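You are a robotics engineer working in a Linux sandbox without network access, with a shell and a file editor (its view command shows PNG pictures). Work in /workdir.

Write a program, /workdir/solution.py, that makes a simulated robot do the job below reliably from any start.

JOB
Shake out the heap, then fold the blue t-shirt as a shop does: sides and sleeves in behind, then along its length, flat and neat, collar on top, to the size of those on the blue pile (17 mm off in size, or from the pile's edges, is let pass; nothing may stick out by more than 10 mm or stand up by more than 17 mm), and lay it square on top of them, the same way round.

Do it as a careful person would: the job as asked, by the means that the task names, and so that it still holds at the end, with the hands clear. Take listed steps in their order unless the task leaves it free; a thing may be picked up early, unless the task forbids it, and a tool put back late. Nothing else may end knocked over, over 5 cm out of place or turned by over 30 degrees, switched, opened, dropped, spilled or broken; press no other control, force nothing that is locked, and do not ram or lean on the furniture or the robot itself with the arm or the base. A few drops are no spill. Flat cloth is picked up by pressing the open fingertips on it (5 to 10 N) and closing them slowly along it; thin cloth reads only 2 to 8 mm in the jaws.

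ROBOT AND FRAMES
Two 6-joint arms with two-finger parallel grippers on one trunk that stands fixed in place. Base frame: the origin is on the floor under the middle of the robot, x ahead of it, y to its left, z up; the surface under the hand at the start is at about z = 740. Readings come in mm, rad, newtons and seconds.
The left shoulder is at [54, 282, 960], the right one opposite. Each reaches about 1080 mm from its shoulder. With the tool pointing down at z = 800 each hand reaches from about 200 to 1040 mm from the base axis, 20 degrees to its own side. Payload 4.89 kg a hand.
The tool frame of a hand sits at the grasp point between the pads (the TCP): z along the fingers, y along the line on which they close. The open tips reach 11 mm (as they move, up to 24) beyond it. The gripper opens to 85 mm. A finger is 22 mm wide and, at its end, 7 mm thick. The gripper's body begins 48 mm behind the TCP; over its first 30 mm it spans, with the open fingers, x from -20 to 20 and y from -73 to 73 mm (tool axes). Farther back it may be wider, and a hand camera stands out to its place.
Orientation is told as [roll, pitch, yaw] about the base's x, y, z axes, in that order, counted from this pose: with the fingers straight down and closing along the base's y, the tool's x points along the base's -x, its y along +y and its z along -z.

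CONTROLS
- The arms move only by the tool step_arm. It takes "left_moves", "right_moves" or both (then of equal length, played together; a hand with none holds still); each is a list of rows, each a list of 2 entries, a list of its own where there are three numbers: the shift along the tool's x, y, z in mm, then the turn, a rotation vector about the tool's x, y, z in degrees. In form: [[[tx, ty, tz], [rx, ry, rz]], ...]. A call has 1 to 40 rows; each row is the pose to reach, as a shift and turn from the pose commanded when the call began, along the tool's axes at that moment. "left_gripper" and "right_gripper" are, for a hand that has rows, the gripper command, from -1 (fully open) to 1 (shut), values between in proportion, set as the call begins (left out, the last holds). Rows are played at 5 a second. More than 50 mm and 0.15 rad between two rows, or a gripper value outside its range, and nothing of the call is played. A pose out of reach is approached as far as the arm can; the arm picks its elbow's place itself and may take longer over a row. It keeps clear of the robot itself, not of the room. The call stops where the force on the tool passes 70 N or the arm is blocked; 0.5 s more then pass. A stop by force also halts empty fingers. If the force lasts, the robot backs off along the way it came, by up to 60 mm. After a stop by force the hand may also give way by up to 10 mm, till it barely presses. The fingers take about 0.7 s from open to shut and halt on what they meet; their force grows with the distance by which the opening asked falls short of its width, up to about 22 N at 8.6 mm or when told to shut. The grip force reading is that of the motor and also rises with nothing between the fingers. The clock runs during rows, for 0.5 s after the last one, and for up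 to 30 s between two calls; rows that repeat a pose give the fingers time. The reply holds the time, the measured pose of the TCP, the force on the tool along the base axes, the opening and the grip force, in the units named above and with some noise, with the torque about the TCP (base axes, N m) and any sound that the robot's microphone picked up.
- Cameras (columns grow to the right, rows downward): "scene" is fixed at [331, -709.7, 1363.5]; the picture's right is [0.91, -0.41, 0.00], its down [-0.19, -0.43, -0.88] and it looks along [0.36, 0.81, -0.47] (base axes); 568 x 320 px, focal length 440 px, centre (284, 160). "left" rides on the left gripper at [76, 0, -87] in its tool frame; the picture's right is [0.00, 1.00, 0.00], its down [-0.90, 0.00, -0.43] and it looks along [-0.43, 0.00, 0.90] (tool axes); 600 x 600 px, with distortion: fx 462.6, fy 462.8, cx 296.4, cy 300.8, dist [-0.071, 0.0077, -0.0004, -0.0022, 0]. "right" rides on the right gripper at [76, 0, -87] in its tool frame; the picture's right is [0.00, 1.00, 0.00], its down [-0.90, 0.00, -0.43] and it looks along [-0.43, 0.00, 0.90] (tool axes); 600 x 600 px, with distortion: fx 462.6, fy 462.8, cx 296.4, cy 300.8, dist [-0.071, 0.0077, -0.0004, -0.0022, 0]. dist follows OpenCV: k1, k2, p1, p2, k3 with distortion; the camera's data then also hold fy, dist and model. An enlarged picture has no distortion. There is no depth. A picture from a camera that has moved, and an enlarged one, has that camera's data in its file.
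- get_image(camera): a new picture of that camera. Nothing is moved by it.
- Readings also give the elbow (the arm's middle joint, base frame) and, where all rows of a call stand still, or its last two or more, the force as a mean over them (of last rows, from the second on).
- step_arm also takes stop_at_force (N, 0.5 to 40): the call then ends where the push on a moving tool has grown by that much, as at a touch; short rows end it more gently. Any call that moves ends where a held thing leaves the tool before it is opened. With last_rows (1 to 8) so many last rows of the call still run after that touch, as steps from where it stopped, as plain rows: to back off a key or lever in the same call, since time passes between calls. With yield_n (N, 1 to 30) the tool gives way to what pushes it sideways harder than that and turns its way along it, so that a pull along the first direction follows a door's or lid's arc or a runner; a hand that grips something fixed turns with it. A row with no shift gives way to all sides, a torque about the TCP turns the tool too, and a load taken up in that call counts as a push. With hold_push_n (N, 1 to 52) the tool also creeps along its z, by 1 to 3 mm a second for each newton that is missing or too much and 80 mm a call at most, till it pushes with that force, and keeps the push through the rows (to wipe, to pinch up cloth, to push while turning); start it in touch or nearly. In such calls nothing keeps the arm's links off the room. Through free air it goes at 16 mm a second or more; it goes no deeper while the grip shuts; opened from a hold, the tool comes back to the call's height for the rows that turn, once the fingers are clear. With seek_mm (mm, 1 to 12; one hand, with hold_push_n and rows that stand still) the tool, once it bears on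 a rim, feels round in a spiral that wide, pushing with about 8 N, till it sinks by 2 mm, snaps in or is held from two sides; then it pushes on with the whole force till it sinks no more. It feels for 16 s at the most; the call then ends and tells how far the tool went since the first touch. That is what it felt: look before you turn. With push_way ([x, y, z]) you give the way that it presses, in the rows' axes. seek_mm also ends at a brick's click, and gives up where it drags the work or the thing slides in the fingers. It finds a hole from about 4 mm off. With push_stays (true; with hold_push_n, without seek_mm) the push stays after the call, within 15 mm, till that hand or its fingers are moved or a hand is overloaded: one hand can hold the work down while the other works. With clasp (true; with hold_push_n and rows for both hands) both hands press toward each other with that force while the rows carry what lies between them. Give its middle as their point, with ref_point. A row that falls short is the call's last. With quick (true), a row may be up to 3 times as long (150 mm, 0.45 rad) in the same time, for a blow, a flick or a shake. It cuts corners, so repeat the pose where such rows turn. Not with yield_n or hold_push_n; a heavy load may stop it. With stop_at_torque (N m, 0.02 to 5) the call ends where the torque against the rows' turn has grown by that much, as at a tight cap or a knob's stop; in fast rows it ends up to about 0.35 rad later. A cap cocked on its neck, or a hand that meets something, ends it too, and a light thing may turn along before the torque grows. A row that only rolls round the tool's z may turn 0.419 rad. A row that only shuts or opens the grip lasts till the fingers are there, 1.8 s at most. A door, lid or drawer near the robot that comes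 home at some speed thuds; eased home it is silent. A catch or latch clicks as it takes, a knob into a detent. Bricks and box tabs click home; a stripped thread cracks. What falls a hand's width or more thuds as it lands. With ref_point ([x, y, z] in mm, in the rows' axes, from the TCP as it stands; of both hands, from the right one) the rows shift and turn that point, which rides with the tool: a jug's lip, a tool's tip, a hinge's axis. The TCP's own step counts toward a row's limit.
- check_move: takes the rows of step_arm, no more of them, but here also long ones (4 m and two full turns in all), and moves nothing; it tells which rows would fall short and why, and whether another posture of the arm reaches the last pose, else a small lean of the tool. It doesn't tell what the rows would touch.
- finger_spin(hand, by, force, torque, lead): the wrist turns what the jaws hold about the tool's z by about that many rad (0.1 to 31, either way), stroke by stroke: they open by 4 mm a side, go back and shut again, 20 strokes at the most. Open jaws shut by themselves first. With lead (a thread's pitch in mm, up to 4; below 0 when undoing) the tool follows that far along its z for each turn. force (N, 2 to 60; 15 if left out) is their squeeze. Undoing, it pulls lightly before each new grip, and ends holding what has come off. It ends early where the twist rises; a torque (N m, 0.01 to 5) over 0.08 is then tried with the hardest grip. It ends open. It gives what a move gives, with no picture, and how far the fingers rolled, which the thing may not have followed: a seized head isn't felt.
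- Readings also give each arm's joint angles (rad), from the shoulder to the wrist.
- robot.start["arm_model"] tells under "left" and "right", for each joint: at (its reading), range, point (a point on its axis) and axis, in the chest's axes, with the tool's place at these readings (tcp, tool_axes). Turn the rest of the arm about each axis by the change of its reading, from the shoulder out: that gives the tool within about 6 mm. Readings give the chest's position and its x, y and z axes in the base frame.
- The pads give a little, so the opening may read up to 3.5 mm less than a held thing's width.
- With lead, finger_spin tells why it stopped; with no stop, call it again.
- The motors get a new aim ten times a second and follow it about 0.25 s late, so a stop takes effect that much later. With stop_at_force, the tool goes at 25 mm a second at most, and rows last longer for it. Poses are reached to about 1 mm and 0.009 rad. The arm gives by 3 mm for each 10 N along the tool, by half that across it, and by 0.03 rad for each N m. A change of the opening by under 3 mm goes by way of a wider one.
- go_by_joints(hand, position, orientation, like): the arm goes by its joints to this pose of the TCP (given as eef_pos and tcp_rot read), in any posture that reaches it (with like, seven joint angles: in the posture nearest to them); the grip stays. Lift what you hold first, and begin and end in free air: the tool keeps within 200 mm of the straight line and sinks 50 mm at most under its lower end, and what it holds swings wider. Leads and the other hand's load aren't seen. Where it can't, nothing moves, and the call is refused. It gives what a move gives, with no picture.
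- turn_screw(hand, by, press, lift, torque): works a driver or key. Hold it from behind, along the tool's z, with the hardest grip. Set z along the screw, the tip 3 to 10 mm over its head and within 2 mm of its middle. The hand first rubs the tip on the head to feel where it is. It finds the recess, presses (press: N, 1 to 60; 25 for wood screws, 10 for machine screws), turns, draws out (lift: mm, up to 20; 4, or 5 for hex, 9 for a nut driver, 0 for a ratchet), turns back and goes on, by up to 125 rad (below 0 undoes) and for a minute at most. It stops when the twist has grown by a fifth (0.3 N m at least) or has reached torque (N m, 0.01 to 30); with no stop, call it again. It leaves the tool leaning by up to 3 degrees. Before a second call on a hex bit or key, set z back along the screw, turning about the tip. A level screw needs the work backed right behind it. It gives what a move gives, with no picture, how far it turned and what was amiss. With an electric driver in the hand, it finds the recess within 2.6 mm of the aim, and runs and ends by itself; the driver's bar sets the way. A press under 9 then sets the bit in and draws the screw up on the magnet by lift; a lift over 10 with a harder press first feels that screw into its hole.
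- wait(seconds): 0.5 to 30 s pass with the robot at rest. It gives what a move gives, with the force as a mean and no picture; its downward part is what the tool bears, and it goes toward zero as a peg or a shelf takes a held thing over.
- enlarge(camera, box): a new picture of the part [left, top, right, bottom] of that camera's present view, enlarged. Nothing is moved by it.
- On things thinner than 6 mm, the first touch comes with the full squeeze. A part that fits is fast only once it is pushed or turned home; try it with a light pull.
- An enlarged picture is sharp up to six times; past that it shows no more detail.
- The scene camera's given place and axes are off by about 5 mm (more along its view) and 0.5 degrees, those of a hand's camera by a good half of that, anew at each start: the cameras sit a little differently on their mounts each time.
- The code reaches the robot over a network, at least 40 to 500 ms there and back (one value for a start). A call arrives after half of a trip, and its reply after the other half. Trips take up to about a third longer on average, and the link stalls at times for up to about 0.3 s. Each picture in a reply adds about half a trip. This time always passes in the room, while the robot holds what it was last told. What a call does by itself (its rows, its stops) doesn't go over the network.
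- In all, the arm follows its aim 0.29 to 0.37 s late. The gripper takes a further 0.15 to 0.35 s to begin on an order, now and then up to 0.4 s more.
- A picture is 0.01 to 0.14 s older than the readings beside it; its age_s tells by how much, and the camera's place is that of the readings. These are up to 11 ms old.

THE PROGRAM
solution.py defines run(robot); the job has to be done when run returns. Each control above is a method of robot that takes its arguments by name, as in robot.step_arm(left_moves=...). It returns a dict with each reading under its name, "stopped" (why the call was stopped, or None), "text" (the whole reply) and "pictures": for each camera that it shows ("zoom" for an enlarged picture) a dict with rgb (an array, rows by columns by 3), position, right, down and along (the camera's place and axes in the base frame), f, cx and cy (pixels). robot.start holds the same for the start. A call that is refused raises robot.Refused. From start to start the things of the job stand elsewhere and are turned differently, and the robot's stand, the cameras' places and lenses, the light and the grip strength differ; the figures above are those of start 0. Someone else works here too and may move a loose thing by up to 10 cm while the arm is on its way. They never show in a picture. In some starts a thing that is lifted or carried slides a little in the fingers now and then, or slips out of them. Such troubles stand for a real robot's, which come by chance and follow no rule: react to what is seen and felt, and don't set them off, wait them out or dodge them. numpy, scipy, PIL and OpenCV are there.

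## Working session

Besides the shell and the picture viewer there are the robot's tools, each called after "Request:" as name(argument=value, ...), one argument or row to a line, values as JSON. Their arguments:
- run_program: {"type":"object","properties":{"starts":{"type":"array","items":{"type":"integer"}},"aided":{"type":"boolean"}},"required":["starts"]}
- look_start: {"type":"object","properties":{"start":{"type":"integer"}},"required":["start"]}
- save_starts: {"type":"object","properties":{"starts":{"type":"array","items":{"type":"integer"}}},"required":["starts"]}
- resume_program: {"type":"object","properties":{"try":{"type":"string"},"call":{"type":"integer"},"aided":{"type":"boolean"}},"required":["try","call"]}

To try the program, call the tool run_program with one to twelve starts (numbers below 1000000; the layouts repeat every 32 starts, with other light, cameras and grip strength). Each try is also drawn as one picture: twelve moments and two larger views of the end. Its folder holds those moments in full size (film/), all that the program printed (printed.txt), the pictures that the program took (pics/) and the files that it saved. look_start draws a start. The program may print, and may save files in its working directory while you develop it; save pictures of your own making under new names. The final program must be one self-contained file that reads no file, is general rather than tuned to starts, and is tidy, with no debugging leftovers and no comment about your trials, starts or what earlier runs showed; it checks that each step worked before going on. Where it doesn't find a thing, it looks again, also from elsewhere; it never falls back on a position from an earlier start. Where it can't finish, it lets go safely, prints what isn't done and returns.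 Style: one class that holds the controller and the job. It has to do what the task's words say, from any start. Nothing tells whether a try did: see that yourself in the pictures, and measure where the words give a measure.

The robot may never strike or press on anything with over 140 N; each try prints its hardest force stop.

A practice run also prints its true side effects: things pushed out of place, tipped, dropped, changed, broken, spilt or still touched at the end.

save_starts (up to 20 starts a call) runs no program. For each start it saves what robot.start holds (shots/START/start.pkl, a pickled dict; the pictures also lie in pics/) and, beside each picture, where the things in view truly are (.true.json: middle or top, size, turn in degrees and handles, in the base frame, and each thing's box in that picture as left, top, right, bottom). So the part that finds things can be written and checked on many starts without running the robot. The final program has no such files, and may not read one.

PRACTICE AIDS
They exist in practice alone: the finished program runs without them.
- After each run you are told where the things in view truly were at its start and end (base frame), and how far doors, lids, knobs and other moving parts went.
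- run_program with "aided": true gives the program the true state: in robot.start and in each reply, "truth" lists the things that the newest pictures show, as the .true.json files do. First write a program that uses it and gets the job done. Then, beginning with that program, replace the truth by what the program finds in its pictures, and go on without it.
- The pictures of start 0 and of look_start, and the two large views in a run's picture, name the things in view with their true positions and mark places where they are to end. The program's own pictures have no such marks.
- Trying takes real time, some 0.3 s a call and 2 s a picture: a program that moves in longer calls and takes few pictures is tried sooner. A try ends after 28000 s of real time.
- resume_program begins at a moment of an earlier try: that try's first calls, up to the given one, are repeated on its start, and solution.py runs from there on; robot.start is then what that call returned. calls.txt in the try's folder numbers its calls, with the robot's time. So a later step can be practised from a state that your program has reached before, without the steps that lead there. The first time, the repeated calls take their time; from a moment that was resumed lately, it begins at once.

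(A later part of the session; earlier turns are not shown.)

```bash
cd /workdir; sed -n 420,800p dev/main.py
```

```text
        """Top view and outline of the whole shirt."""
        for attempt in range(6):
            if self.seen_at is None:
                self.find_pile()
                continue
            pic = self.look(self.seen_at, distance)
            view = self.top_view(pic, height)
            on_pile = sample(view, to_table(self.pile, dotted(mirrored([(-85, 0), (-85, 70), (75, 70), (75, 0)]))))
            if self.is_wood(on_pile[None]).mean() > 0.15 and attempt < 3:
                self.find_pile()
                continue
            outline = self.on_table(self.chart(pic, view, height))
            if outline is None:
                self.seen_at = None
                continue
            unseen = cv2.dilate(np.uint8(view[..., 0] == 0), disc(3))
            self.seen_at = (outline.min(0) + outline.max(0)) / 2
            self.show_view(view, outline)  #DBG
            if sample(unseen, outline).sum() < 15 or attempt > 2:
                return view, outline
            distance = min(distance + 90, 760)
        raise RuntimeError("the shirt is not to be seen on the table")

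    def find_pile(self):
        for spots in (((490, 250), (490, -400)), ((560, 450), (560, -100)), ((640, 50), (600, -600))):
            if self.survey(spots):
                return
        raise RuntimeError("the blue pile is not to be seen")

    # ---------------------------------------------------------------- where to lay the shirt

    def best_frame(self, shape, holds, about):
        """The frame in which the shape lies clear of all things and the hands reach their holds (u, v, reach)."""
        origins = np.argwhere(self.room[::8, ::8] > -12) * 8 + MAP_ORIGIN
        origins = origins[origins[:, 0] < 850]
        rim = dotted(shape, 35)
        best = (np.inf, None)
        for angle in np.radians(np.arange(-24, 25, 4)):
            turned = (vec(0, 0), heading(about + angle))
            clear = sample(self.room, origins[:, None] + to_table(turned, np.vstack([rim, (rim[::3] + rim.mean(0)) / 2])))
            cost = 2 * np.maximum(-clear.min(1), 0) + 0.4 * (np.maximum(35 - clear, 0) ** 2).mean(1) + 16 * abs(angle)
            for u, v, reach in holds:
                ends = sorted(to_table(turned, [(u, v), (u, -v)]), key=lambda p: -p[1])
                for hand, end in zip(HANDS, ends):
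                    own, other = (np.linalg.norm(origins + end - self.base[h][:2], axis=1) for h in (hand, OTHER[hand]))
                    cost += (np.maximum(own - reach, 0) / 40) ** 2 + np.maximum(own - reach - 115, 0)
                    cost += (np.maximum(340 - other, 0) / 35) ** 2 + (np.maximum(260 - own, 0) / 30) ** 2
            frame, cost = (origins[cost.argmin()], turned[1]), cost.min()
            for u, v, _ in holds * int(cost < best[0]):
                ends = sorted(to_table(frame, [(u, v), (u, -v)]), key=lambda p: -p[1])
                cost += 15 * max(q[4:] @ q[4:] for q in self.abreast(np.mean(ends, 0), frame[1], v, 0).values())
            if cost < best[0]:
                best = (cost, frame)
        return best[1]

    def folding_spot(self):
        """Where the open shirt has room, its collar toward the robot."""
        shirt = mirrored([(-24, 0), (-24, HALF_BODY), (225, HALF_BODY), (238, 195), (285, 245), (325, 255), (390, 130), (404, 56), (404, 0)])
        return self.best_frame(shirt, [(5, 68, 880), (395, 68, 880), (385, 145, 880), (-30, 145, 920)], np.pi)

    def passing_spot(self):
        """Where the shirt can be laid by its hem, to be taken by its shoulders next."""
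        shirt = mirrored([(5, 0), (5, HALF_BODY), (235, HALF_BODY), (270, 205), (350, 205), (390, 130), (404, 56), (404, 0)])
        return self.best_frame(shirt, [(30, 145, 900), (385, 145, 880), (450, 145, 900)], np.pi)

    def open_spot(self):
        """Where there is room for the shirt held by its cuffs, which end at u = 355."""
        return self.best_frame(mirrored([(20, 0), (20, 185), (260, 200), (300, 262), (380, 262), (380, 0)]),
                               [(355, 230, 880), (50, 145, 880)], 0.0)

    # ---------------------------------------------------------------- the shirt's shape

    @staticmethod
    def settle(tree, frame, model):
        """Moves the frame till the model's points lie on the outline; gives their distances too."""
        for within in np.geomspace(40, 6, 25):
            points = to_table(frame, model)
            gaps, index = tree.query(points)
            weight = 1 / (1 + (gaps / within) ** 2) ** 2
            here, there = np.average(points, 0, weight), np.average(tree.data[index], 0, weight)
            a, b = points - here, tree.data[index] - there
            angle = np.arctan2(weight @ (a[:, 0] * b[:, 1] - a[:, 1] * b[:, 0]), weight @ (a * b).sum(1))
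            frame = (to_table((there, heading(angle)), frame[0] - here), heading(bearing(frame[1]) + angle))
        return frame, tree.query(to_table(frame, model))[0]

    def recognise(self, outline):
        """("flat", frame) for a shirt lying open, ("hem", frame) if just its hem end does, else (None, None)."""
        tree, inside = cKDTree(outline), region(outline)
        hem_end = dotted(mirrored([(0, 0), (0, HALF_BODY), (110, HALF_BODY)])[[2, 1, 4, 3]])
        sides = np.vstack([dotted(BODY[1:]), dotted(BODY[1:]) * (1, -1)])
        hem, yoke = dotted([(0, -150), (0, 150)]), dotted(mirrored(YOKE))
        corners = cv2.approxPolyDP(np.float32(outline), 9, True)[:, 0].astype(float)
        flats, hems = [(0, None)], [(0, None)]
        for skip in (1, 2, 3):
            for a, b in zip(corners, np.roll(corners, -skip, 0)):
                if not 150 < np.linalg.norm(b - a) < 350:
                    continue
                axis = normal(unit(b - a))
                axis *= np.sign(axis @ (outline.mean(0) - a))
                cut = to_table((a, axis), dotted([(60, -400), (60, 400)], 2))
                cut = cut[sample(inside, cut)]
                if len(cut) < 130:
                    continue
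                frame, gaps = self.settle(tree, (cut.mean(0) - 60 * axis, axis), hem_end)
                hems.append(((gaps < 9).mean(), frame))
                frame, gaps = self.settle(tree, frame, np.vstack([sides, hem, yoke]))
                flats.append((min((gaps[:len(sides)] < 10).mean(), (gaps[-len(yoke):] < 14).mean() + 0.15,
                                  (gaps[len(sides):-len(yoke)] < 35).mean()), frame))
        flat, hem = max(flats, key=lambda f: f[0]), max(hems, key=lambda f: f[0])
        self.note("fit", flat[0], hem[0])  #DBG
        return ("flat", flat[1]) if flat[0] > 0.75 else ("hem", hem[1]) if hem[0] > 0.78 else (None, None)

    def find_yoke(self, outline, guess):
        """The shirt's frame as its collar and shoulders alone give it, if they lie about where guessed."""
        tree, yoke, neck = cKDTree(outline), dotted(mirrored(YOKE), 5), (LENGTH, 0)
        best = (0.7, None)
        for shift in (-30, 0, 30):
            frame, gaps = self.settle(tree, (to_table(guess, (shift, 0)), guess[1]), yoke)
            score = (gaps[np.abs(yoke[:, 1]) < 85] < 8).mean()
            if score > best[0] and np.linalg.norm(to_table(frame, neck) - to_table(guess, neck)) < 55 and frame[1] @ guess[1] > 0.95:
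                best = (score, frame)
        self.note("yoke", best[0], best[1] and to_frame(guess, to_table(best[1], neck)), best[1] and np.degrees(wrap(bearing(best[1][1]) - bearing(guess[1]))))  #DBG
        return best[1]

    @staticmethod
    def edge(outline, frame, v, upper, band=8):
        """How far along the frame the outline begins (or, if upper, ends) on the line at v."""
        u, side = to_frame(frame, outline).T
        u = u[np.abs(side - v) < band]
        if not len(u):
            return np.nan
        return np.median(u[u > u.max() - band * 2]) if upper else np.median(u[u < u.min() + band * 2])

    def border(self, outline, frame, side, last):
        """That side's edge as a line: its v at the STATIONS, and how far the cloth strays from it."""
        u = np.arange(20.0, last, 12.0)
        v = np.nan_to_num([self.edge(outline, (frame[0], normal(frame[1])), -station, side > 0, 6) for station in u])
        line = np.polyfit(u, v, 1)
        return np.polyval(line, STATIONS), np.abs(v - np.polyval(line, u)).max()

    def centred(self, outline, frame, last):
        """The frame midway between both side edges, the widths at the STATIONS, and how far the edges stray."""
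        (first, stray), (second, other_stray) = (self.border(outline, frame, side, last) for side in (1, -1))
        near, far = to_table(frame, np.stack([STATIONS, (first + second) / 2], 1))
        return (near, unit(far - near)), first - second, max(stray, other_stray)

    @staticmethod
    def cuff(outline, frame, side):
        """The outermost point of that sleeve: u, and its distance from the middle."""
        local = to_frame(frame, outline) * (1, side)
        return local[(local[:, 1] - 1000 * (np.abs(local[:, 0] - 295) > 75)).argmax()]

    def flaws(self, outline, frame):
        """The area that shows of the smaller sleeve, and by how much the hem or the sides are out of line."""
        u, v = to_frame(frame, outline).T
        inside = to_frame(frame, np.argwhere(region(outline)) + MAP_ORIGIN)
        areas = [np.sum(side * inside[:, 1] > HALF_BODY + 4) for side in (1, -1)]
        reach = [np.max(side * v[(u > 255) & (u < 365)], initial=0) for side in (1, -1)]  #DBG
        hem = [self.edge(outline, frame, line, False) for line in range(-145, 146, 29)]
        sides = np.abs(v[(u > 20) & (u < 215)]) - HALF_BODY
        yoke = [self.edge(outline, frame, line, True) for line in (-130, -95, -56, 0, 56, 95, 130)]  #DBG
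        self.note("sleeves", areas, reach, "hem", np.round(hem), "sides", sides.min(), sides.max(), "yoke", np.round(yoke))  #DBG
        return min(areas), max(np.nan_to_num(np.abs(hem), nan=99).max(), np.abs(sides).max())

    @staticmethod
    def tips(outline):
        """Corners that stick out: (place to pinch, way into the cloth, sharpness)."""
        inside = np.argwhere(region(outline)[::2, ::2]) * 2 + MAP_ORIGIN
        points = outline[::3]
        near = cKDTree(inside).query_ball_point(points, 32)
        sharp = 0.5 - np.array([len(n) for n in near]) * 4 / (np.pi * 32 ** 2)
        found = []
        for i in np.argsort(-sharp):
            if sharp[i] > 0.08 and all(np.linalg.norm(points[i] - tip[0]) > 45 for tip in found):
                inward = unit(inside[near[i]].mean(0) - points[i])
                found.append((points[i] + 14 * inward, inward, sharp[i]))
        return found

    # ---------------------------------------------------------------- handling cloth

    def still_there(self, hand, view, height):
        """Whether what lies under the hovering hand is as it was in that top view."""
        now = self.top_view(self.picture(hand), height, fingers_open=False)
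        near = region(self.aim[hand][:2] + [50 * heading(a) for a in np.arange(0, 6.2, 0.4)])
        gone, come = ((self.is_blue(a) & self.is_wood(b))[near].mean() for a, b in ((view, now), (now, view)))
        self.note("changed", hand, gone, come)  #DBG
        return gone < 0.25 and come < 0.4

    def close_on_cloth(self, hands):
        """Presses the open fingertips down and shuts them; a jaw that does not bite hard is shut anew."""
        for _ in range(4):
            self.stay(hands, 2, hold_push_n=6)
            if all(self.state[h + "_ft_force"][2] > 2.5 for h in hands):
                break
        self.stay(hands, 1, grip=0, hold_push_n=6)
        self.log("pinched")  #DBG
        for _ in range(2):
            weak = [h for h in self.holding(hands) if self.state[h + "_finger_force"] < 12]
            if weak:
                self.stay(weak, 1, grip=max(self.state[h + "_grip_width"] for h in weak) + 3.5, hold_push_n=6)
                self.stay(weak, 1, grip=0, hold_push_n=6)
                self.log("pinched anew")  #DBG

    def pinch(self, targets, view, opening=36.0, aside=False):
        """Takes the cloth at these poses, if it still lies there; lets go again unless every hand holds."""
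        hands = list(targets)
        above = {h: shifted(targets[h], height=130) if h in targets else self.parked(h, aside) for h in HANDS}
        if aside:
            self.move([{h: self.parked(h, h not in targets) for h in HANDS}])
        if not self.move([above], grip=opening, rest=1):
            return False
        if not all(self.still_there(h, view, q[2] - TABLE + 4) for h, q in targets.items()):
            return False
        empty = hands
        for wider in (0, 14):
            down = [{h: shifted(targets[h], height=z) for h in empty} for z in (52, 4)]
            if not self.move(down, step=[46, 12], grip=opening + wider):
                break
            self.close_on_cloth(empty)
            empty = [h for h in hands if h not in self.holding()]
            if not empty:
                return True
        self.release(hands, opening)
        return False

    def release(self, hands, opening=36.0, onward=(0.0, 0.0)):
        """Opens the jaws and lifts them, first brushing the pinched edge flat in the way onward."""
        self.stay(hands, 1, grip=opening)
        self.move([self.offset(hands, onward, 3), self.offset(hands, onward, 30), self.offset(hands, onward, 100)], step=[10, 20, 46])

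    def carry(self, stages, **options):
        """A move with cloth in the jaws; False if it was cut short or the cloth was lost."""
        return self.move(stages, grip=0, **options) and len(self.holding(stages[0])) == len(stages[0])

    def shake(self, hands):
        low, high = self.offset(hands, height=-45), self.offset(hands, height=20)
        rows = {h: [high[h], low[h], high[h], low[h], self.aim[h], self.aim[h]] for h in hands}
        return self.play(rows, 0, quick=True) and len(self.holding(hands)) == len(hands)

    def abreast(self, middle, way, half, height):
        """Both hands side by side across that way, the jaws closing along it."""
        across = normal(way) * np.sign(way[0])
        poses = {}
        for hand in HANDS:
            xy, yaw = middle + SIDE[hand] * half * across, bearing(across) - np.pi / 2
            yaw = min((yaw + turn for turn in (-np.pi / 2, np.pi / 2)),
                      key=lambda a: abs(a - self.aim[hand][3]) + 10 * (abs(a - self.azimuth(hand, xy)) > 2.9))
            poses[hand] = pose(xy, height, yaw, -SIDE[hand] * splay(2 * half) * across)
        return self.eased(poses)

    def span(self):
        return float(np.linalg.norm(self.aim["left"][:2] - self.aim["right"][:2]))

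    def hoist(self, hands, middle, height):
        """Lifts the cloth off the table, moving in over its middle so that it is not dragged."""
        inward = middle - np.mean([self.aim[h][:2] for h in hands], 0)
        return [self.eased(self.offset(hands, inward * share, height * rise)) for share, rise in ((0.35, 0.35), (0.9, 0.85))]

    def tauten(self, most, slack):
        """Draws the hands apart till the cloth between them pulls, and gives a little back."""
        across = unit(self.aim["left"][:2] - self.aim["right"][:2])
        self.carry([{h: shifted(self.aim[h], SIDE[h] * across * max(1, most - self.span()) / 2) for h in HANDS}], stop_at_force=2.5)
        self.log(f"taut {self.span():.0f}")  #DBG
        return self.carry([{h: shifted(self.aim[h], -SIDE[h] * across * slack / 2) for h in HANDS}])

    def drape(self, end, way, hang, short=0.0, brush=0.0):
        """Lays the cloth that hangs from both hands flat behind them; the hands stop that short of end."""
        half = self.span() / 2
        stages = [self.abreast(end - way * (hang + 35), way, half, hang + 8)]
        for share, slack in ((0.05, 22), (0.3, 28), (0.6, 26), (0.88, 14)):
            stages.append(self.abreast(end - way * (hang * (1 - share) - slack + 10), way, half, hang * (1 - share) + slack - 15))
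        end = end - way * short
        free = sample(self.room, to_table((end, way), [(25, half), (25, -half)])).min() > 0 or brush
        if not self.carry(stages + [self.abreast(end, way, half, 10 if free else 45)], step=[46, 30, 40, 46, 46, 25]):
            return False
        self.log("laid")  #DBG
        self.release(HANDS, 22 if brush else 36, brush * way)
        self.seen_at = end - way * hang / 2
        return True

    def put_down(self):
        """Lays whatever the hands still hold in a line over the free table, and opens them."""
        frame = self.open_spot()
        held = self.holding()
        self.log("put down")  #DBG
        self.seen_at, self.laid_in = to_table(frame, (190, 0)), None
        if len(held) == 2:
            half = self.span() / 2
            self.move([self.abreast(to_table(frame, (u, 0)), frame[1], half, z) for u, z in ((100, 300), (330, 15))], grip=0)
        elif held:
            hand, other = held[0], OTHER[held[0]]
            start, end = to_table(frame, [(200, -SIDE[hand] * 150), (200, SIDE[hand] * 215)])
            if self.stretch(hand, self.reachable(hand, pose(start, 540))) > 790:
                start = to_table(frame, (200, 0))
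            yaw = self.aim[hand][3]
            top = self.reachable(hand, shifted(self.aim[hand], height=TABLE + 540 - self.aim[hand][2]))
            self.move([{other: shifted(self.aim[other], height=60)}], grip=50)
            self.move([{hand: top, other: self.parked(other, aside=True)}])
            self.carry([{hand: self.reachable(hand, pose(start, 540, yaw))}])
            self.shake([hand])
            self.carry([{hand: self.reachable(hand, q)} for q in (pose(start, 490, yaw), pose(end, 25, yaw))])
        self.release(held or HANDS, 50)

    # ---------------------------------------------------------------- shaking out

    def open_by_tips(self, view, outline, vary):
        """Takes two far corners, draws the cloth taut between them, shakes it and lays it down."""
        tips, pairs = self.tips(outline), []
        for a in tips:
            for b in tips:
                gap = a[0] - b[0]
                if np.linalg.norm(gap) > 160 and gap[1] > 0.45 * np.linalg.norm(gap):
                    pairs.append((min(gap[1], 300) + 500 * (a[2] + b[2]) + vary * self.random.uniform(0, 150), a, b))
        for _, a, b in sorted(pairs, key=lambda pair: -pair[0]):
            targets = self.grasp_poses([a[0], b[0]], [normal(a[1]), normal(b[1])], 0.3)
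            if targets:
                break
        else:
            return self.open_by_one_tip(view, outline)
        frame = self.open_spot()
        if not self.pinch(targets, view, 40):
            return
        self.laid_in = None
        top = self.abreast(to_table(frame, (100, 0)), frame[1], max(80.0, self.span() / 2 - 20), 520)
        done = self.carry(self.hoist(HANDS, outline.mean(0), 520) + [top])
        for _ in range(2):
            done = done and self.tauten(500, 20) and self.shake(HANDS)
        if not (done and self.drape(to_table(frame, (355, 0)), frame[1], 325)):
            self.put_down()

    def open_by_one_tip(self, view, outline, height=0.0):
        """Takes one corner, shakes the cloth out from it and lays it in a line, that corner to the other side."""
        middle = outline.mean(0)
        for place, inward, _ in sorted(self.tips(outline), key=lambda tip: -tip[2] - self.random.uniform(0, 0.15)):
            hand = "right" if place[1] > middle[1] else "left"
            target = self.grasp_pose(hand, place, normal(inward), 0.0, slack=1.2, height=height)
            if target is not None:
                if self.pinch({hand: target}, view, 40, aside=True):
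                    self.carry(self.hoist([hand], middle, 540))
                    self.put_down()
                return
        raise RuntimeError("the shirt lies out of reach")

    def edge_poses(self, frame, places, inward, slack, height=0.0):
        """Grasp poses for two places of an edge across the frame; set deeper in the cloth where there is no room."""
        for deeper in (0, 18):
            points = to_table(frame, np.array(places) + (inward * deeper, 0))
            if not np.isfinite(points).all():
                break
            points = points[np.argsort(-points[:, 1])]
            across = unit(points[0] - points[1])
            targets = self.grasp_poses(points, [normal(across)] * 2, slack, height) if across[1] > 0.35 else None
            if targets:
                return targets
        return None

    def open_by_edge(self, view, outline, targets, spot, level, **manner):
        """Takes two places of the hem or the shoulders (at u = level), shakes the shirt and lays it in the spot."""
        if not self.pinch(targets, view):
            return
        way, span = spot[1] * np.sign(level - LENGTH / 2), self.span()
        end, hang = to_table(spot, (level, 0)), max(level, LENGTH - level) - 6
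        top = self.abreast(end - way * (hang - 50), way, span / 2 - 2, hang + 75)
        self.laid_in = spot
        if not (self.carry(self.hoist(HANDS, outline.mean(0), hang + 75) + [top]) and self.tauten(span + 30, 6)
                and self.shake(HANDS) and self.drape(end, way, hang, **manner)):
            self.put_down()

    def open_by_hem(self, view, outline, frame):
        targets = self.edge_poses(frame, [(self.edge(outline, frame, v, False) + 6, v) for v in (145, -145)], 1, 0.9)
        if targets:
            self.open_by_edge(view, outline, targets, self.passing_spot(), 6, short=25)
        return bool(targets)

    def shoulder(self, outline, frame, side):
        """Where to pinch that shoulder: as far out as its seam lies open; by the collar if it is folded in."""
        seam_u, seam_v = np.array(YOKE[1::-1] + SLEEVE[:1:-1]).T
        for v in range(145, 100, -10):
            u = self.edge(outline, frame, side * v, True)
            if u > np.interp(v, seam_v, seam_u) - (22 if v > 120 else 55):
                return min(u - 6, 392), side * v
```

```bash
cd /workdir; sed -n 800,1110p dev/main.py; cat dev/m1.py; cat dev/debug.py; cat dev/build.sh
```

```text
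                return min(u - 6, 392), side * v
        return self.edge(outline, frame, side * 62, True), side * 62

    def open_by_shoulders(self, view, outline, frame, height=0.0):
        places = [self.shoulder(outline, frame, side) for side in (1, -1)]
        self.note("shoulders", np.array(places).ravel())  #DBG
        targets = self.edge_poses(frame, places, -1, 1.2, height)
        if targets:
            self.open_by_edge(view, outline, targets, self.folding_spot(), np.mean(places, 0)[0], brush=self.brush)
        return bool(targets)

    def open_sleeves(self, view, outline, frame):
        """Draws both cuffs out along the table if a sleeve lies tucked in; False where that is not called for."""
        cuffs = {side: self.cuff(outline, frame, side) for side in sorted((1, -1), key=lambda s: -s * frame[1][0])}
        if to_frame(frame, outline)[:, 0].max() < 400 or not any(175 < v < 230 for _, v in cuffs.values()):
            return False
        inside = np.argwhere(region(outline)) + MAP_ORIGIN
        tips = [to_table(frame, (u, side * v)) for side, (u, v) in cuffs.items()]
        places = [tip + 13 * unit(inside[np.linalg.norm(inside - tip, axis=1) < 25].mean(0) - tip) for tip in tips]
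        targets = self.grasp_poses(places, [frame[1]] * 2, 0.9) if abs(frame[1][0]) > 0.5 else None
        self.note("cuffs", np.ravel(list(cuffs.values())), bool(targets))  #DBG
        if targets and self.pinch(targets, view, 32):
            ends = [to_table(frame, (u + np.clip(312 - u, -25, 35), side * max(v - 8, 238 * (v > 172))))
                    for side, (u, v) in cuffs.items()]
            across = unit(ends[0] - ends[1])
            if self.carry([self.offset(HANDS, height=18)]):
                self.carry([self.eased({h: pose(end, 22, targets[h][3]) for h, end in zip(HANDS, ends)})], stop_at_force=3)
                self.log("drawn")  #DBG
                self.carry([{h: shifted(self.aim[h], -8 * SIDE[h] * across, -10) for h in HANDS}])
            self.release(HANDS, 24)
        return bool(targets)

    def lies_ready(self, outline, frame, tries):
        """Whether the open shirt is fit to be folded; a little less is asked after each try."""
        sleeve, body = self.flaws(outline, frame)
        clear = sample(self.room, to_table(frame, mirrored(BODY))).min() > -12
        return clear and frame[1][0] < -0.85 and sleeve > 4000 - 700 * tries and body < 13 + 2 * tries

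    def shake_out(self):
        """Spreads the shirt face down, collar near and sleeves open; gives its view, outline and frame."""
        steps, tries = [], 0
        for _ in range(36):
            view, outline = self.find_shirt(650 if steps or self.laid_in else 450)
            state, frame = self.recognise(outline)
            frame = frame or self.laid_in
            face_up = self.is_print(view, region(outline)).sum() > 800
            reversed_ = state == "flat" and abs(frame[1][0]) > 0.5 and face_up != (frame[1][0] > 0)
            if state and not reversed_ and steps[-1:] != ["sleeves"] and self.open_sleeves(view, outline, frame):
                steps.append("sleeves")
                self.log("step " + steps[-1])  #DBG
                continue
            lays = [step for step in steps if step != "sleeves"]
            yoke = frame and self.find_yoke(outline, frame)
            if state == "flat" and not face_up and lays[-1:] != ["hem"]:
                if self.lies_ready(outline, frame, tries):
                    return view, outline, (frame[0], unit(to_table(yoke or frame, (LENGTH, 0)) - frame[0]))
                tries += 1
            yoke = yoke or (frame if state == "flat" else None)
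            rest_shoulders = lays[-2:] == ["shoulders"] * 2 if state else lays[-4:] == ["shoulders"] * 4
            if yoke and not reversed_ and not rest_shoulders and self.open_by_shoulders(view, outline, yoke):
                steps.append("shoulders")
            elif state and not reversed_ and lays[-3:] != ["hem"] * 3 and self.open_by_hem(view, outline, frame):
                steps.append("hem")
            elif reversed_ or lays[-3:] == ["tips"] * 3:
                self.open_by_one_tip(view, outline)
                steps.append("one tip")
            else:
                self.open_by_tips(view, outline, vary=bool(steps))
                steps.append("tips")
            self.log("step " + steps[-1])  #DBG
        raise RuntimeError("the shirt would not lie flat")

    # ---------------------------------------------------------------- folding

    def corner_move(self, outline, frame, side, line):
        """(start, end, landing height) that fold the corner of the hem in along that line."""
        u = np.nan_to_num(self.edge(outline, frame, side * 135, False)) + 14
        local = to_frame(frame, outline) * (1, side)
        v = local[np.abs(local[:, 0] - u - 18) < 18, 1].max(initial=100) - 7
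        return (*to_table(frame, [(u, side * v), (u + 2, side * (2 * line - v + 5))]), 14)

    def cuff_move(self, outline, frame, side, line, reach):
        """The same for the cuff, which lay that far out while the shirt was flat."""
        u, v = self.cuff(outline, frame, side) - (0, 12)
        end = max(u, CUFF[0]), side * (2 * line - (max(v, reach - 12) + CUFF[1]) / 2 + 5)
        return (*to_table(frame, [(u, side * v), end]), 16 if side > 0 else 22)

    def fold_poses(self, moves):
        """{hand: (grasp pose, move)} for one move or for two at once; None if the hands cannot do them."""
        if len(moves) == 1:
            start, end, _ = moves[0]
            hand = self.nearest_hand(start, end)
            target = self.grasp_pose(hand, start, end - start, 0.0, slack=0.9)
            return None if target is None else {hand: (target, moves[0])}
        cuff, corner = moves
        moves = [corner, cuff] if cuff[0][1] + cuff[1][1] < -100 else [cuff, corner]
        targets = self.grasp_poses([start for start, _, _ in moves], [end - start for start, end, _ in moves], 0.6)
        ends = self.eased({h: pose(end, 0) for h, (_, end, _) in zip(HANDS, moves)})
        if not targets or any(np.linalg.norm(q[4:]) > 0.95 for q in ends.values()):
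            return None
        return {h: (targets[h], move) for h, move in zip(HANDS, moves)}

    def turn_over(self, view, plan):
        """Pinches an edge of the cloth and carries it over in an arc; False if it could not be taken."""
        if not plan or not self.pinch({h: target for h, (target, _) in plan.items()}, view, 30):
            return False
        arc = [self.eased({h: pose(start + (end - start) * share, 2 + np.linalg.norm(end - start) * rise + (landing - 2) * settle, target[3])
                           for h, (target, (start, end, landing)) in plan.items()})
               for share, rise, settle in ((0.1, 0.25, 0), (0.28, 0.42, 0), (0.5, 0.485, 0), (0.72, 0.4, 0.3), (0.9, 0.2, 0.8), (1, 0, 1))]
        arc[-1] = {h: shifted(q, height=14 * np.sin(np.linalg.norm(q[4:]))) for h, q in arc[-1].items()}
        self.carry(arc, step=30, rest=1)
        self.log("over")  #DBG
        self.release(list(plan), 18, 26 * unit(sum(end - start for _, (start, end, _) in plan.values())))
        return True

    def fold_side(self, view, outline, frame, side, line):
        """Folds a side in along the line (its distance at the STATIONS); gives the new view and outline, or None.

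        Both hands take cuff and corner at once where they reach; else one takes the corner first.
        """
        corner, reach = self.corner_move(outline, frame, side, line[0]), self.cuff(outline, frame, side)[1]
        plan = self.fold_poses([self.cuff_move(outline, frame, side, line[1], reach), corner]) if side < 0 else None
        if not plan:
            if not self.turn_over(view, self.fold_poses([corner])):
                return None
            view, outline = self.find_shirt(600, 6)
            plan = self.fold_poses([self.cuff_move(outline, frame, side, line[1], reach)])
        return self.find_shirt(600, 6) if self.turn_over(view, plan) else None

    def profile(self, outline, frame, last=400):  #DBG
        u, v = to_frame(frame, outline).T  #DBG
        rows = [v[np.abs(u - a) < 5] for a in range(15, last, 40)]  #DBG
        self.note("profile", np.array([r.max() if len(r) else 0 for r in rows]).round(), np.array([r.min() if len(r) else 0 for r in rows]).round())  #DBG

    def fold_sides(self, view, outline, frame):
        """Folds both sides and sleeves in; gives the strip's view, outline and frame, or None if it is not neat."""
        self.laid_in = frame
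        seen = self.fold_side(view, outline, frame, 1, FOLD_LINE)
        if not seen:
            return None
        first, stray = self.border(seen[1], frame, 1, 375)
        self.note("first side", first, stray)  #DBG
        self.profile(seen[1], frame)  #DBG
        if np.abs(first - FOLD_LINE).max() > 18 + self.leeway or stray > 13 + self.leeway:
            return None
        seen = self.fold_side(*seen, frame, -1, 2 * FOLD_LINE - first)
        if not seen:
            return None
        self.profile(seen[1], frame)  #DBG
        frame, widths, stray = self.centred(seen[1], frame, 375)
        self.note("widths", widths, stray)  #DBG
        self.laid_in = frame
        neat = (np.abs(widths - STRIP_WIDTH) < vec(20, 14) + self.leeway).all() and stray < 13 + self.leeway
        return (*seen, frame) if neat else None

    def fold_length(self, view, outline, frame):
        """Carries the hem over to the shoulders with both hands; gives the fold's frame, or None."""
        neck = to_frame(frame, outline)[:, 0].max()
        hems = [self.edge(outline, frame, v, False) for v in (65, -65)]
        targets = self.edge_poses(frame, [(hems[0] + 6, 65), (hems[1] + 6, -65)], 1, 0.3, 2)
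        if not targets or not self.pinch(targets, view, 32):
            return None
        fold = neck - PACKET_LENGTH
        travel = 2 * (fold - np.mean([to_frame(frame, q[:2])[0] for q in targets.values()])) - 27
        self.note("hem fold", hems, neck, travel)  #DBG
        arc = [self.eased({h: shifted(q, frame[1] * travel * share, z) for h, q in targets.items()})
               for share, z in ((0.06, 53), (0.3, 143), (0.55, 158), (0.8, 103), (0.96, 43), (1, 22))]
        self.carry(arc, step=30, rest=1)
        self.release(HANDS, 20, 24 * frame[1])
        self.seen_at = to_table(frame, (fold + PACKET_LENGTH / 2, 0))
        return to_table(frame, (fold, 0)), frame[1]

    # ---------------------------------------------------------------- stacking

    def measure_pile(self, hand):
        for _ in range(3):
            piles = self.pile_in(self.top_view(self.look(self.pile[0], 420, hand), PILE_HEIGHT - 3))
            piles = [pile for pile in piles if np.linalg.norm(pile[0] - self.pile[0]) < 40]
            if piles:
                self.pile = piles[0]
                self.note("pile", self.pile[0], np.degrees(bearing(self.pile[1])))  #DBG
                return
            self.find_pile()
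        raise RuntimeError("the blue pile is not to be seen")

    def measure_packet(self, hand, frame):
        """The packet's view, its frame, the places to pinch its fold and its length; None if it is not neat."""
        pic = self.look(to_table(frame, (PACKET_LENGTH / 2, 0)), 420, hand)
        view = self.top_view(pic, 12)
        outline = self.on_table(self.chart(pic, view, 12))
        if outline is None:
            return None
        self.show_view(view, outline)  #DBG
        fold = np.nan_to_num(np.median([self.edge(outline, frame, v, False) for v in range(-60, 61, 15)]), nan=99)
        frame, _, stray = self.centred(outline, (to_table(frame, (fold, 0)), frame[1]), 170)
        u, v = to_frame(frame, outline).T
        length = min(PACKET_LENGTH - fold, u.max())
        filled = cv2.contourArea(np.float32(outline)) / (np.ptp(u) * np.ptp(v))
        self.note("packet", length, PACKET_LENGTH - fold, u.max(), "width", np.ptp(v), stray, filled)  #DBG
        self.profile(outline, frame, 220)  #DBG
        errors = length - PACKET_LENGTH, u.max() - length - 8, np.ptp(v) - PILE_WIDTH - 5, stray
        if np.abs(errors).max() > 16 + self.leeway or filled < 0.8:
            return None
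        return view, frame, [(self.edge(outline, frame, v, False) + 10, v) for v in (66, -66)], length

    def follow_pile(self, hand):
        """With the packet hanging over it, looks whether the pile has been moved."""
        for pile in self.pile_in(self.top_view(self.picture(hand), PILE_HEIGHT - 3, fingers_open=False)):
            self.note("pile under the hands", to_frame(self.pile, pile[0]), np.degrees(wrap(bearing(pile[1]) - bearing(self.pile[1]))))  #DBG
            if 15 < np.linalg.norm(pile[0] - self.pile[0]) < 130:
                self.pile = pile

    def transfer(self, hand, frame, length, height):
        """Lifts the packet, held by its fold, and draws it over the pile so that it lands face up."""
        half, end = self.span() / 2 + 1, 20 - length / 2

        def over(*stages):
            return [self.abreast(to_table(self.pile, (u, 0)), -self.pile[1], half, z) for u, z in stages]

        rise = [self.abreast(to_table(frame, (u, 0)), frame[1], half, z) for u, z in ((35, 80 + height), (110, 185 + height), (150, 295))]
        self.laid_in = None
        done = self.carry(rise + over((120, 295)), step=35, rest=1)
        if done:
            self.follow_pile(hand)
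            done = self.carry(over((165, 285), (160, 235), (70, 205), (0, 150), (end + 45, 92), (end + 20, 70), (end, 60)), step=22, rest=1)
        if not done and self.holding():
            self.put_down()
            return False
        self.log("on pile")  #DBG
        self.release(HANDS, 30)
        return done or not self.fell_on_table(hand)

    def fell_on_table(self, hand):
        pic = self.look((self.pile[0] + self.seen_at) / 2, 720, hand)
        outline = self.on_table(self.chart(pic, self.top_view(pic, 4), 4))
        if outline is not None:
            self.seen_at = outline.mean(0)
        return outline is not None

    def misfit(self, outline, printed):
        """How far the packet is shifted and turned on the pile, and how far any of it stands over the edges."""
        u, v = to_frame(self.pile, outline).T
        near = np.nan_to_num(np.median([self.edge(outline, self.pile, line, False) for line in range(-60, 61, 15)]))
        left, right = (np.interp(80, STATIONS, self.border(outline, (to_table(self.pile, (-100, 0)), self.pile[1]), side, 170)[0])
                       for side in (1, -1))
        half = vec(PILE_LENGTH, PILE_WIDTH) / 2
        shift = np.maximum(vec(u.max(), left) - half, 0) - np.maximum(-vec(near, right) - half, 0)
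        return shift, wrap(bearing(printed[1]) - bearing(self.pile[1])), (np.abs([u, v]).max(1) - half).max()

    def stack(self, frame):
        """Lays the packet on the pile and checks it there: lays it anew if it is askew, takes it off if it is untidy."""
        hand = self.nearest_hand(frame[0], to_table(self.pile, (150, 0)))
        self.measure_pile(hand)
        packet = self.measure_packet(hand, frame)
        if not packet:
            return False
        view, frame, places, length = packet
        for height in (0, PILE_HEIGHT, PILE_HEIGHT):
            targets = self.edge_poses(frame, places, 1, 0.0, height + 8)
            if not targets or not self.pinch(targets, view, 46):
                if height:
                    continue
                return False
            if not self.transfer(hand, frame, length, height):
                return False
            pic = self.look(self.pile[0], 420, hand)
            self.show_result(pic)  #DBG
            view = self.top_view(pic, PILE_HEIGHT + 17)
            outline = min(outlines(self.is_blue(view), 20000), key=lambda o: np.linalg.norm(o.mean(0) - self.pile[0]), default=None)
            if outline is None:
                return False
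            printed = self.pile_in(self.top_view(pic, PILE_HEIGHT + 24))
            if not printed:
                self.open_by_one_tip(view, outline, PILE_HEIGHT)
                return False
            shift, turn, proud = self.misfit(outline, printed[0])
            self.note("RESULT misfit", shift, np.degrees(turn), proud)  #DBG
            axis = heading(bearing(self.pile[1]) + turn * (abs(turn) > 0.12))
            frame, places = (to_table(self.pile, shift) - axis * PILE_LENGTH / 2, axis), [(10, 66), (10, -66)]
            if np.abs(shift).max() < 13 + self.leeway and abs(turn) < 0.12 + self.leeway / 100:
                if proud < 18 + self.leeway:
                    return True
                break
        if not self.open_by_shoulders(view, outline, (to_table(frame, (PILE_LENGTH - LENGTH, 0)), frame[1]), PILE_HEIGHT):
            self.open_by_one_tip(view, outline, PILE_HEIGHT)
        return False

    # ---------------------------------------------------------------- the job

    def fold_and_stack(self):
        self.find_pile()
        for self.leeway in (0, 0, 3, 6, 12):
            strip = self.fold_sides(*self.shake_out())
            fold = strip and self.fold_length(*strip)
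            if fold and self.stack(fold):
                return
            self.log("step again")  #DBG
        raise RuntimeError("the shirt would not fold neatly")

    def run(self):
        try:
            self.fold_and_stack()
        except (RuntimeError, self.robot.Refused) as trouble:
            print(f"The shirt is not folded and on the pile: {trouble}.")
            if self.holding():
                self.put_down()
        self.move([{h: self.parked(h) for h in HANDS}], grip=85)


def run(robot):
    ShirtFolder(robot).run()
def main(job):
    log = job.log
    t0 = job.state["time_s"]
    def limited(tag):
        log(tag)
        if tag.startswith("step") and job.state["time_s"] > t0 + 330: raise RuntimeError("time")
    job.log = limited
    k = int(abs(job.state["left_eef_pos"][0]) * 10 + abs(job.state["right_eef_pos"][1]) * 10)
    job.brush = (0, 22)[k % 2]
    print("VARIANT brush", job.brush)
    job.run()
    job.finale()


import sys, time, traceback
sys.stdout = open("log.txt", "w", buffering=1)


class Tap:
    """Passes calls on and keeps the newest truth."""
    def __init__(self, robot):
        self._r = robot; self.start = robot.start; self.Refused = robot.Refused; self.truth = {}; self.calls = 0
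        self.keep(robot.start)
    def keep(self, reply):
        for t in reply.get("truth", []) or []:
            self.truth[t["name"] + (str(round(t["centre"][2] / 21)) if t["name"].startswith("folded") else "")] = t
        return reply
    def __getattr__(self, name):
        def call(**k):
            self.calls += 1
            return self.keep(getattr(self._r, name)(**k))
        return call


class Debug(ShirtFolder):
    brush = 22
    def __init__(self, robot):
        self.t0 = time.time(); self.shots = 0
        super().__init__(Tap(robot))
    def note(self, *a):
        print("   ", *[np.round(x, 2) if isinstance(x, (float, np.floating, np.ndarray, list)) else x for x in a])
    def log(self, tag):
        s = self.state
        print(f"[{s['time_s']:.0f}s r{time.time() - self.t0:.0f} c{self.robot.calls}] {tag}",
              *[f"{h[0]}:{np.round(self.measured(h)[:3] - [0, 0, TABLE]).astype(int).tolist()} L{np.linalg.norm(self.aim[h][4:]):.2f} F{s[h + '_ft_force']} w{s[h + '_grip_width']} g{s[h + '_finger_force']}" for h in HANDS])
    def heard(self, short):
        if short:
            extra = [l for l in self.state["text"].split("\n") if not l.startswith(("left_", "right_", "chest", "time", "left j", "right j", "stops so"))]
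            if "changed by as much" in str(self.state["stopped"]): return
            print("    SHORT c", self.robot.calls, self.state["stopped"], str(extra)[:300] if not self.state["stopped"] else "")
    def shirt(self):
        t = self.robot.truth.get("blue t-shirt")
        if t:
            print("    truth top", t["top_z"] - TABLE, "open", t["lies_open"], "c", t["centre"], "own", np.array(t["own_corners"]).astype(int).tolist(), "neck", t["neck"])
    def show_view(self, view, outline):
        self.shots += 1
        c = cells((outline.min(0) + outline.max(0)) / 2)
        im = cv2.copyMakeBorder(view[..., ::-1], 300, 300, 300, 300, 0)[c[0]:c[0] + 600, c[1]:c[1] + 600].copy()
        if len(outline) < 200:
            for p in cells(outline) - c + 300: im[p[0], p[1]] = (0, 255, 255)
        cv2.imwrite(f"top{self.shots:02d}.png", im)
        print("    view", self.shots, "c", self.robot.calls, "origin", (c - 300 + MAP_ORIGIN).tolist())
        self.shirt()
    def show_survey(self, views, free):
        im = np.where(views[1] > 0, views[1], views[0])[..., ::-1].copy()
        im[free == 0] //= 2
        shirt = mirrored(BODY + SLEEVE + YOKE)
        self.spots = {"collar near": self.folding_spot(), "collar far": self.passing_spot(), "open": self.open_spot()}
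        for k, col in (("collar near", (0, 255, 255)), ("collar far", (0, 255, 0))):
            cv2.polylines(im, [cells(to_table(self.spots[k], shirt))[:, ::-1].copy()], 1, col, 2)
        cv2.polylines(im, [cells(to_table(self.spots["open"], mirrored([(0, 190), (260, 245), (385, 245)])))[:, ::-1].copy()], 1, (255, 0, 255), 2)
        cv2.polylines(im, [cells(to_table(self.pile, mirrored([(-114, 94), (114, 94), (130, 0)])))[:, ::-1].copy()], 1, (0, 0, 255), 2)
        cv2.imwrite(f"survey{self.shots:02d}.png", im[50:850:2, 200:1800:2])
        self.note("survey pile", self.pile[0], np.degrees(bearing(self.pile[1])), "shirt", self.seen_at, {k: (v[0].tolist(), round(np.degrees(bearing(v[1])))) for k, v in self.spots.items()})
        for k, t in self.robot.truth.items():
            if k.startswith("folded"): self.note("   true", t["centre"], t["yaw"] + 90)
    def show_result(self, pic):
        view = self.top_view(pic, PILE_HEIGHT + 14)
        self.show_view(view, to_table(self.pile, dotted(mirrored([(-114, 0), (-114, 94), (114, 94), (114, 0)]))))
        o = min(outlines(self.is_blue(view), 20000), key=lambda o: np.linalg.norm(o.mean(0) - self.pile[0]))
        u, v = to_frame(self.pile, o).T
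        f = lambda a: np.round(a).astype(int).tolist()
        print("    RESULT left", f([v[np.abs(u - a) < 12].max() for a in range(-96, 97, 32)]), "right", f([v[np.abs(u - a) < 12].min() for a in range(-96, 97, 32)]),
              "near", f([u[np.abs(v - a) < 15].min() for a in range(-70, 71, 35)]), "far", f([u[np.abs(v - a) < 15].max() for a in range(-70, 71, 35)]))
        for fr in self.pile_in(self.top_view(pic, PILE_HEIGHT + 22)):
            self.note("RESULT print", to_frame(self.pile, fr[0]), np.degrees(wrap(bearing(fr[1]) - bearing(self.pile[1]))))
        t, p = self.robot.truth.get("blue t-shirt"), self.robot.truth.get("folded blue t-shirt37")
        if t and p:
            fr = (vec(*p["centre"][:2]), heading(np.radians(p["yaw"] + 90)))
            print("    RESULT true top", t["top_z"] - 781, "corners", f(to_frame(fr, np.array(t["corners"])[:, :2])), "own", f(to_frame(fr, np.array(t["own_corners"])[:, :2])),
                  "neck", f(to_frame(fr, vec(*t["neck"][:2]))), "pile est", f(to_frame(fr, self.pile[0])), round(np.degrees(wrap(bearing(self.pile[1]) - bearing(fr[1]))), 1))
    def finale(self):
        hand = self.nearest_hand(self.pile[0])
        print("    finale from c", self.robot.calls)
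        for dy in (-45, 45):
            q = self.view_pose(hand, self.pile[0], 400)
            self.move([{hand: shifted(q, (0, dy))}], grip=85, rest=2); self.picture(hand)
        self.move([{hand: pose(to_table(self.pile, (210, 0)), 130, 0, (-0.8, 0))}], grip=85, rest=2); self.picture(hand)
        self.move([{h: self.parked(h) for h in HANDS}], grip=85)
        self.robot.get_image(camera="scene")
        self.shirt()
        for k, t in self.robot.truth.items():
            if "blue" in k: print("   ", k, t["centre"], t.get("size"), t.get("yaw"))


def run(robot):
    job = Debug(robot)
    try:
        main(job)
    except Exception:
        traceback.print_exc(file=sys.stdout)
    job.log("end")
cd /workdir; cat dev/main.py dev/debug.py dev/$1.py > solution.py; python3 -m py_compile solution.py
```

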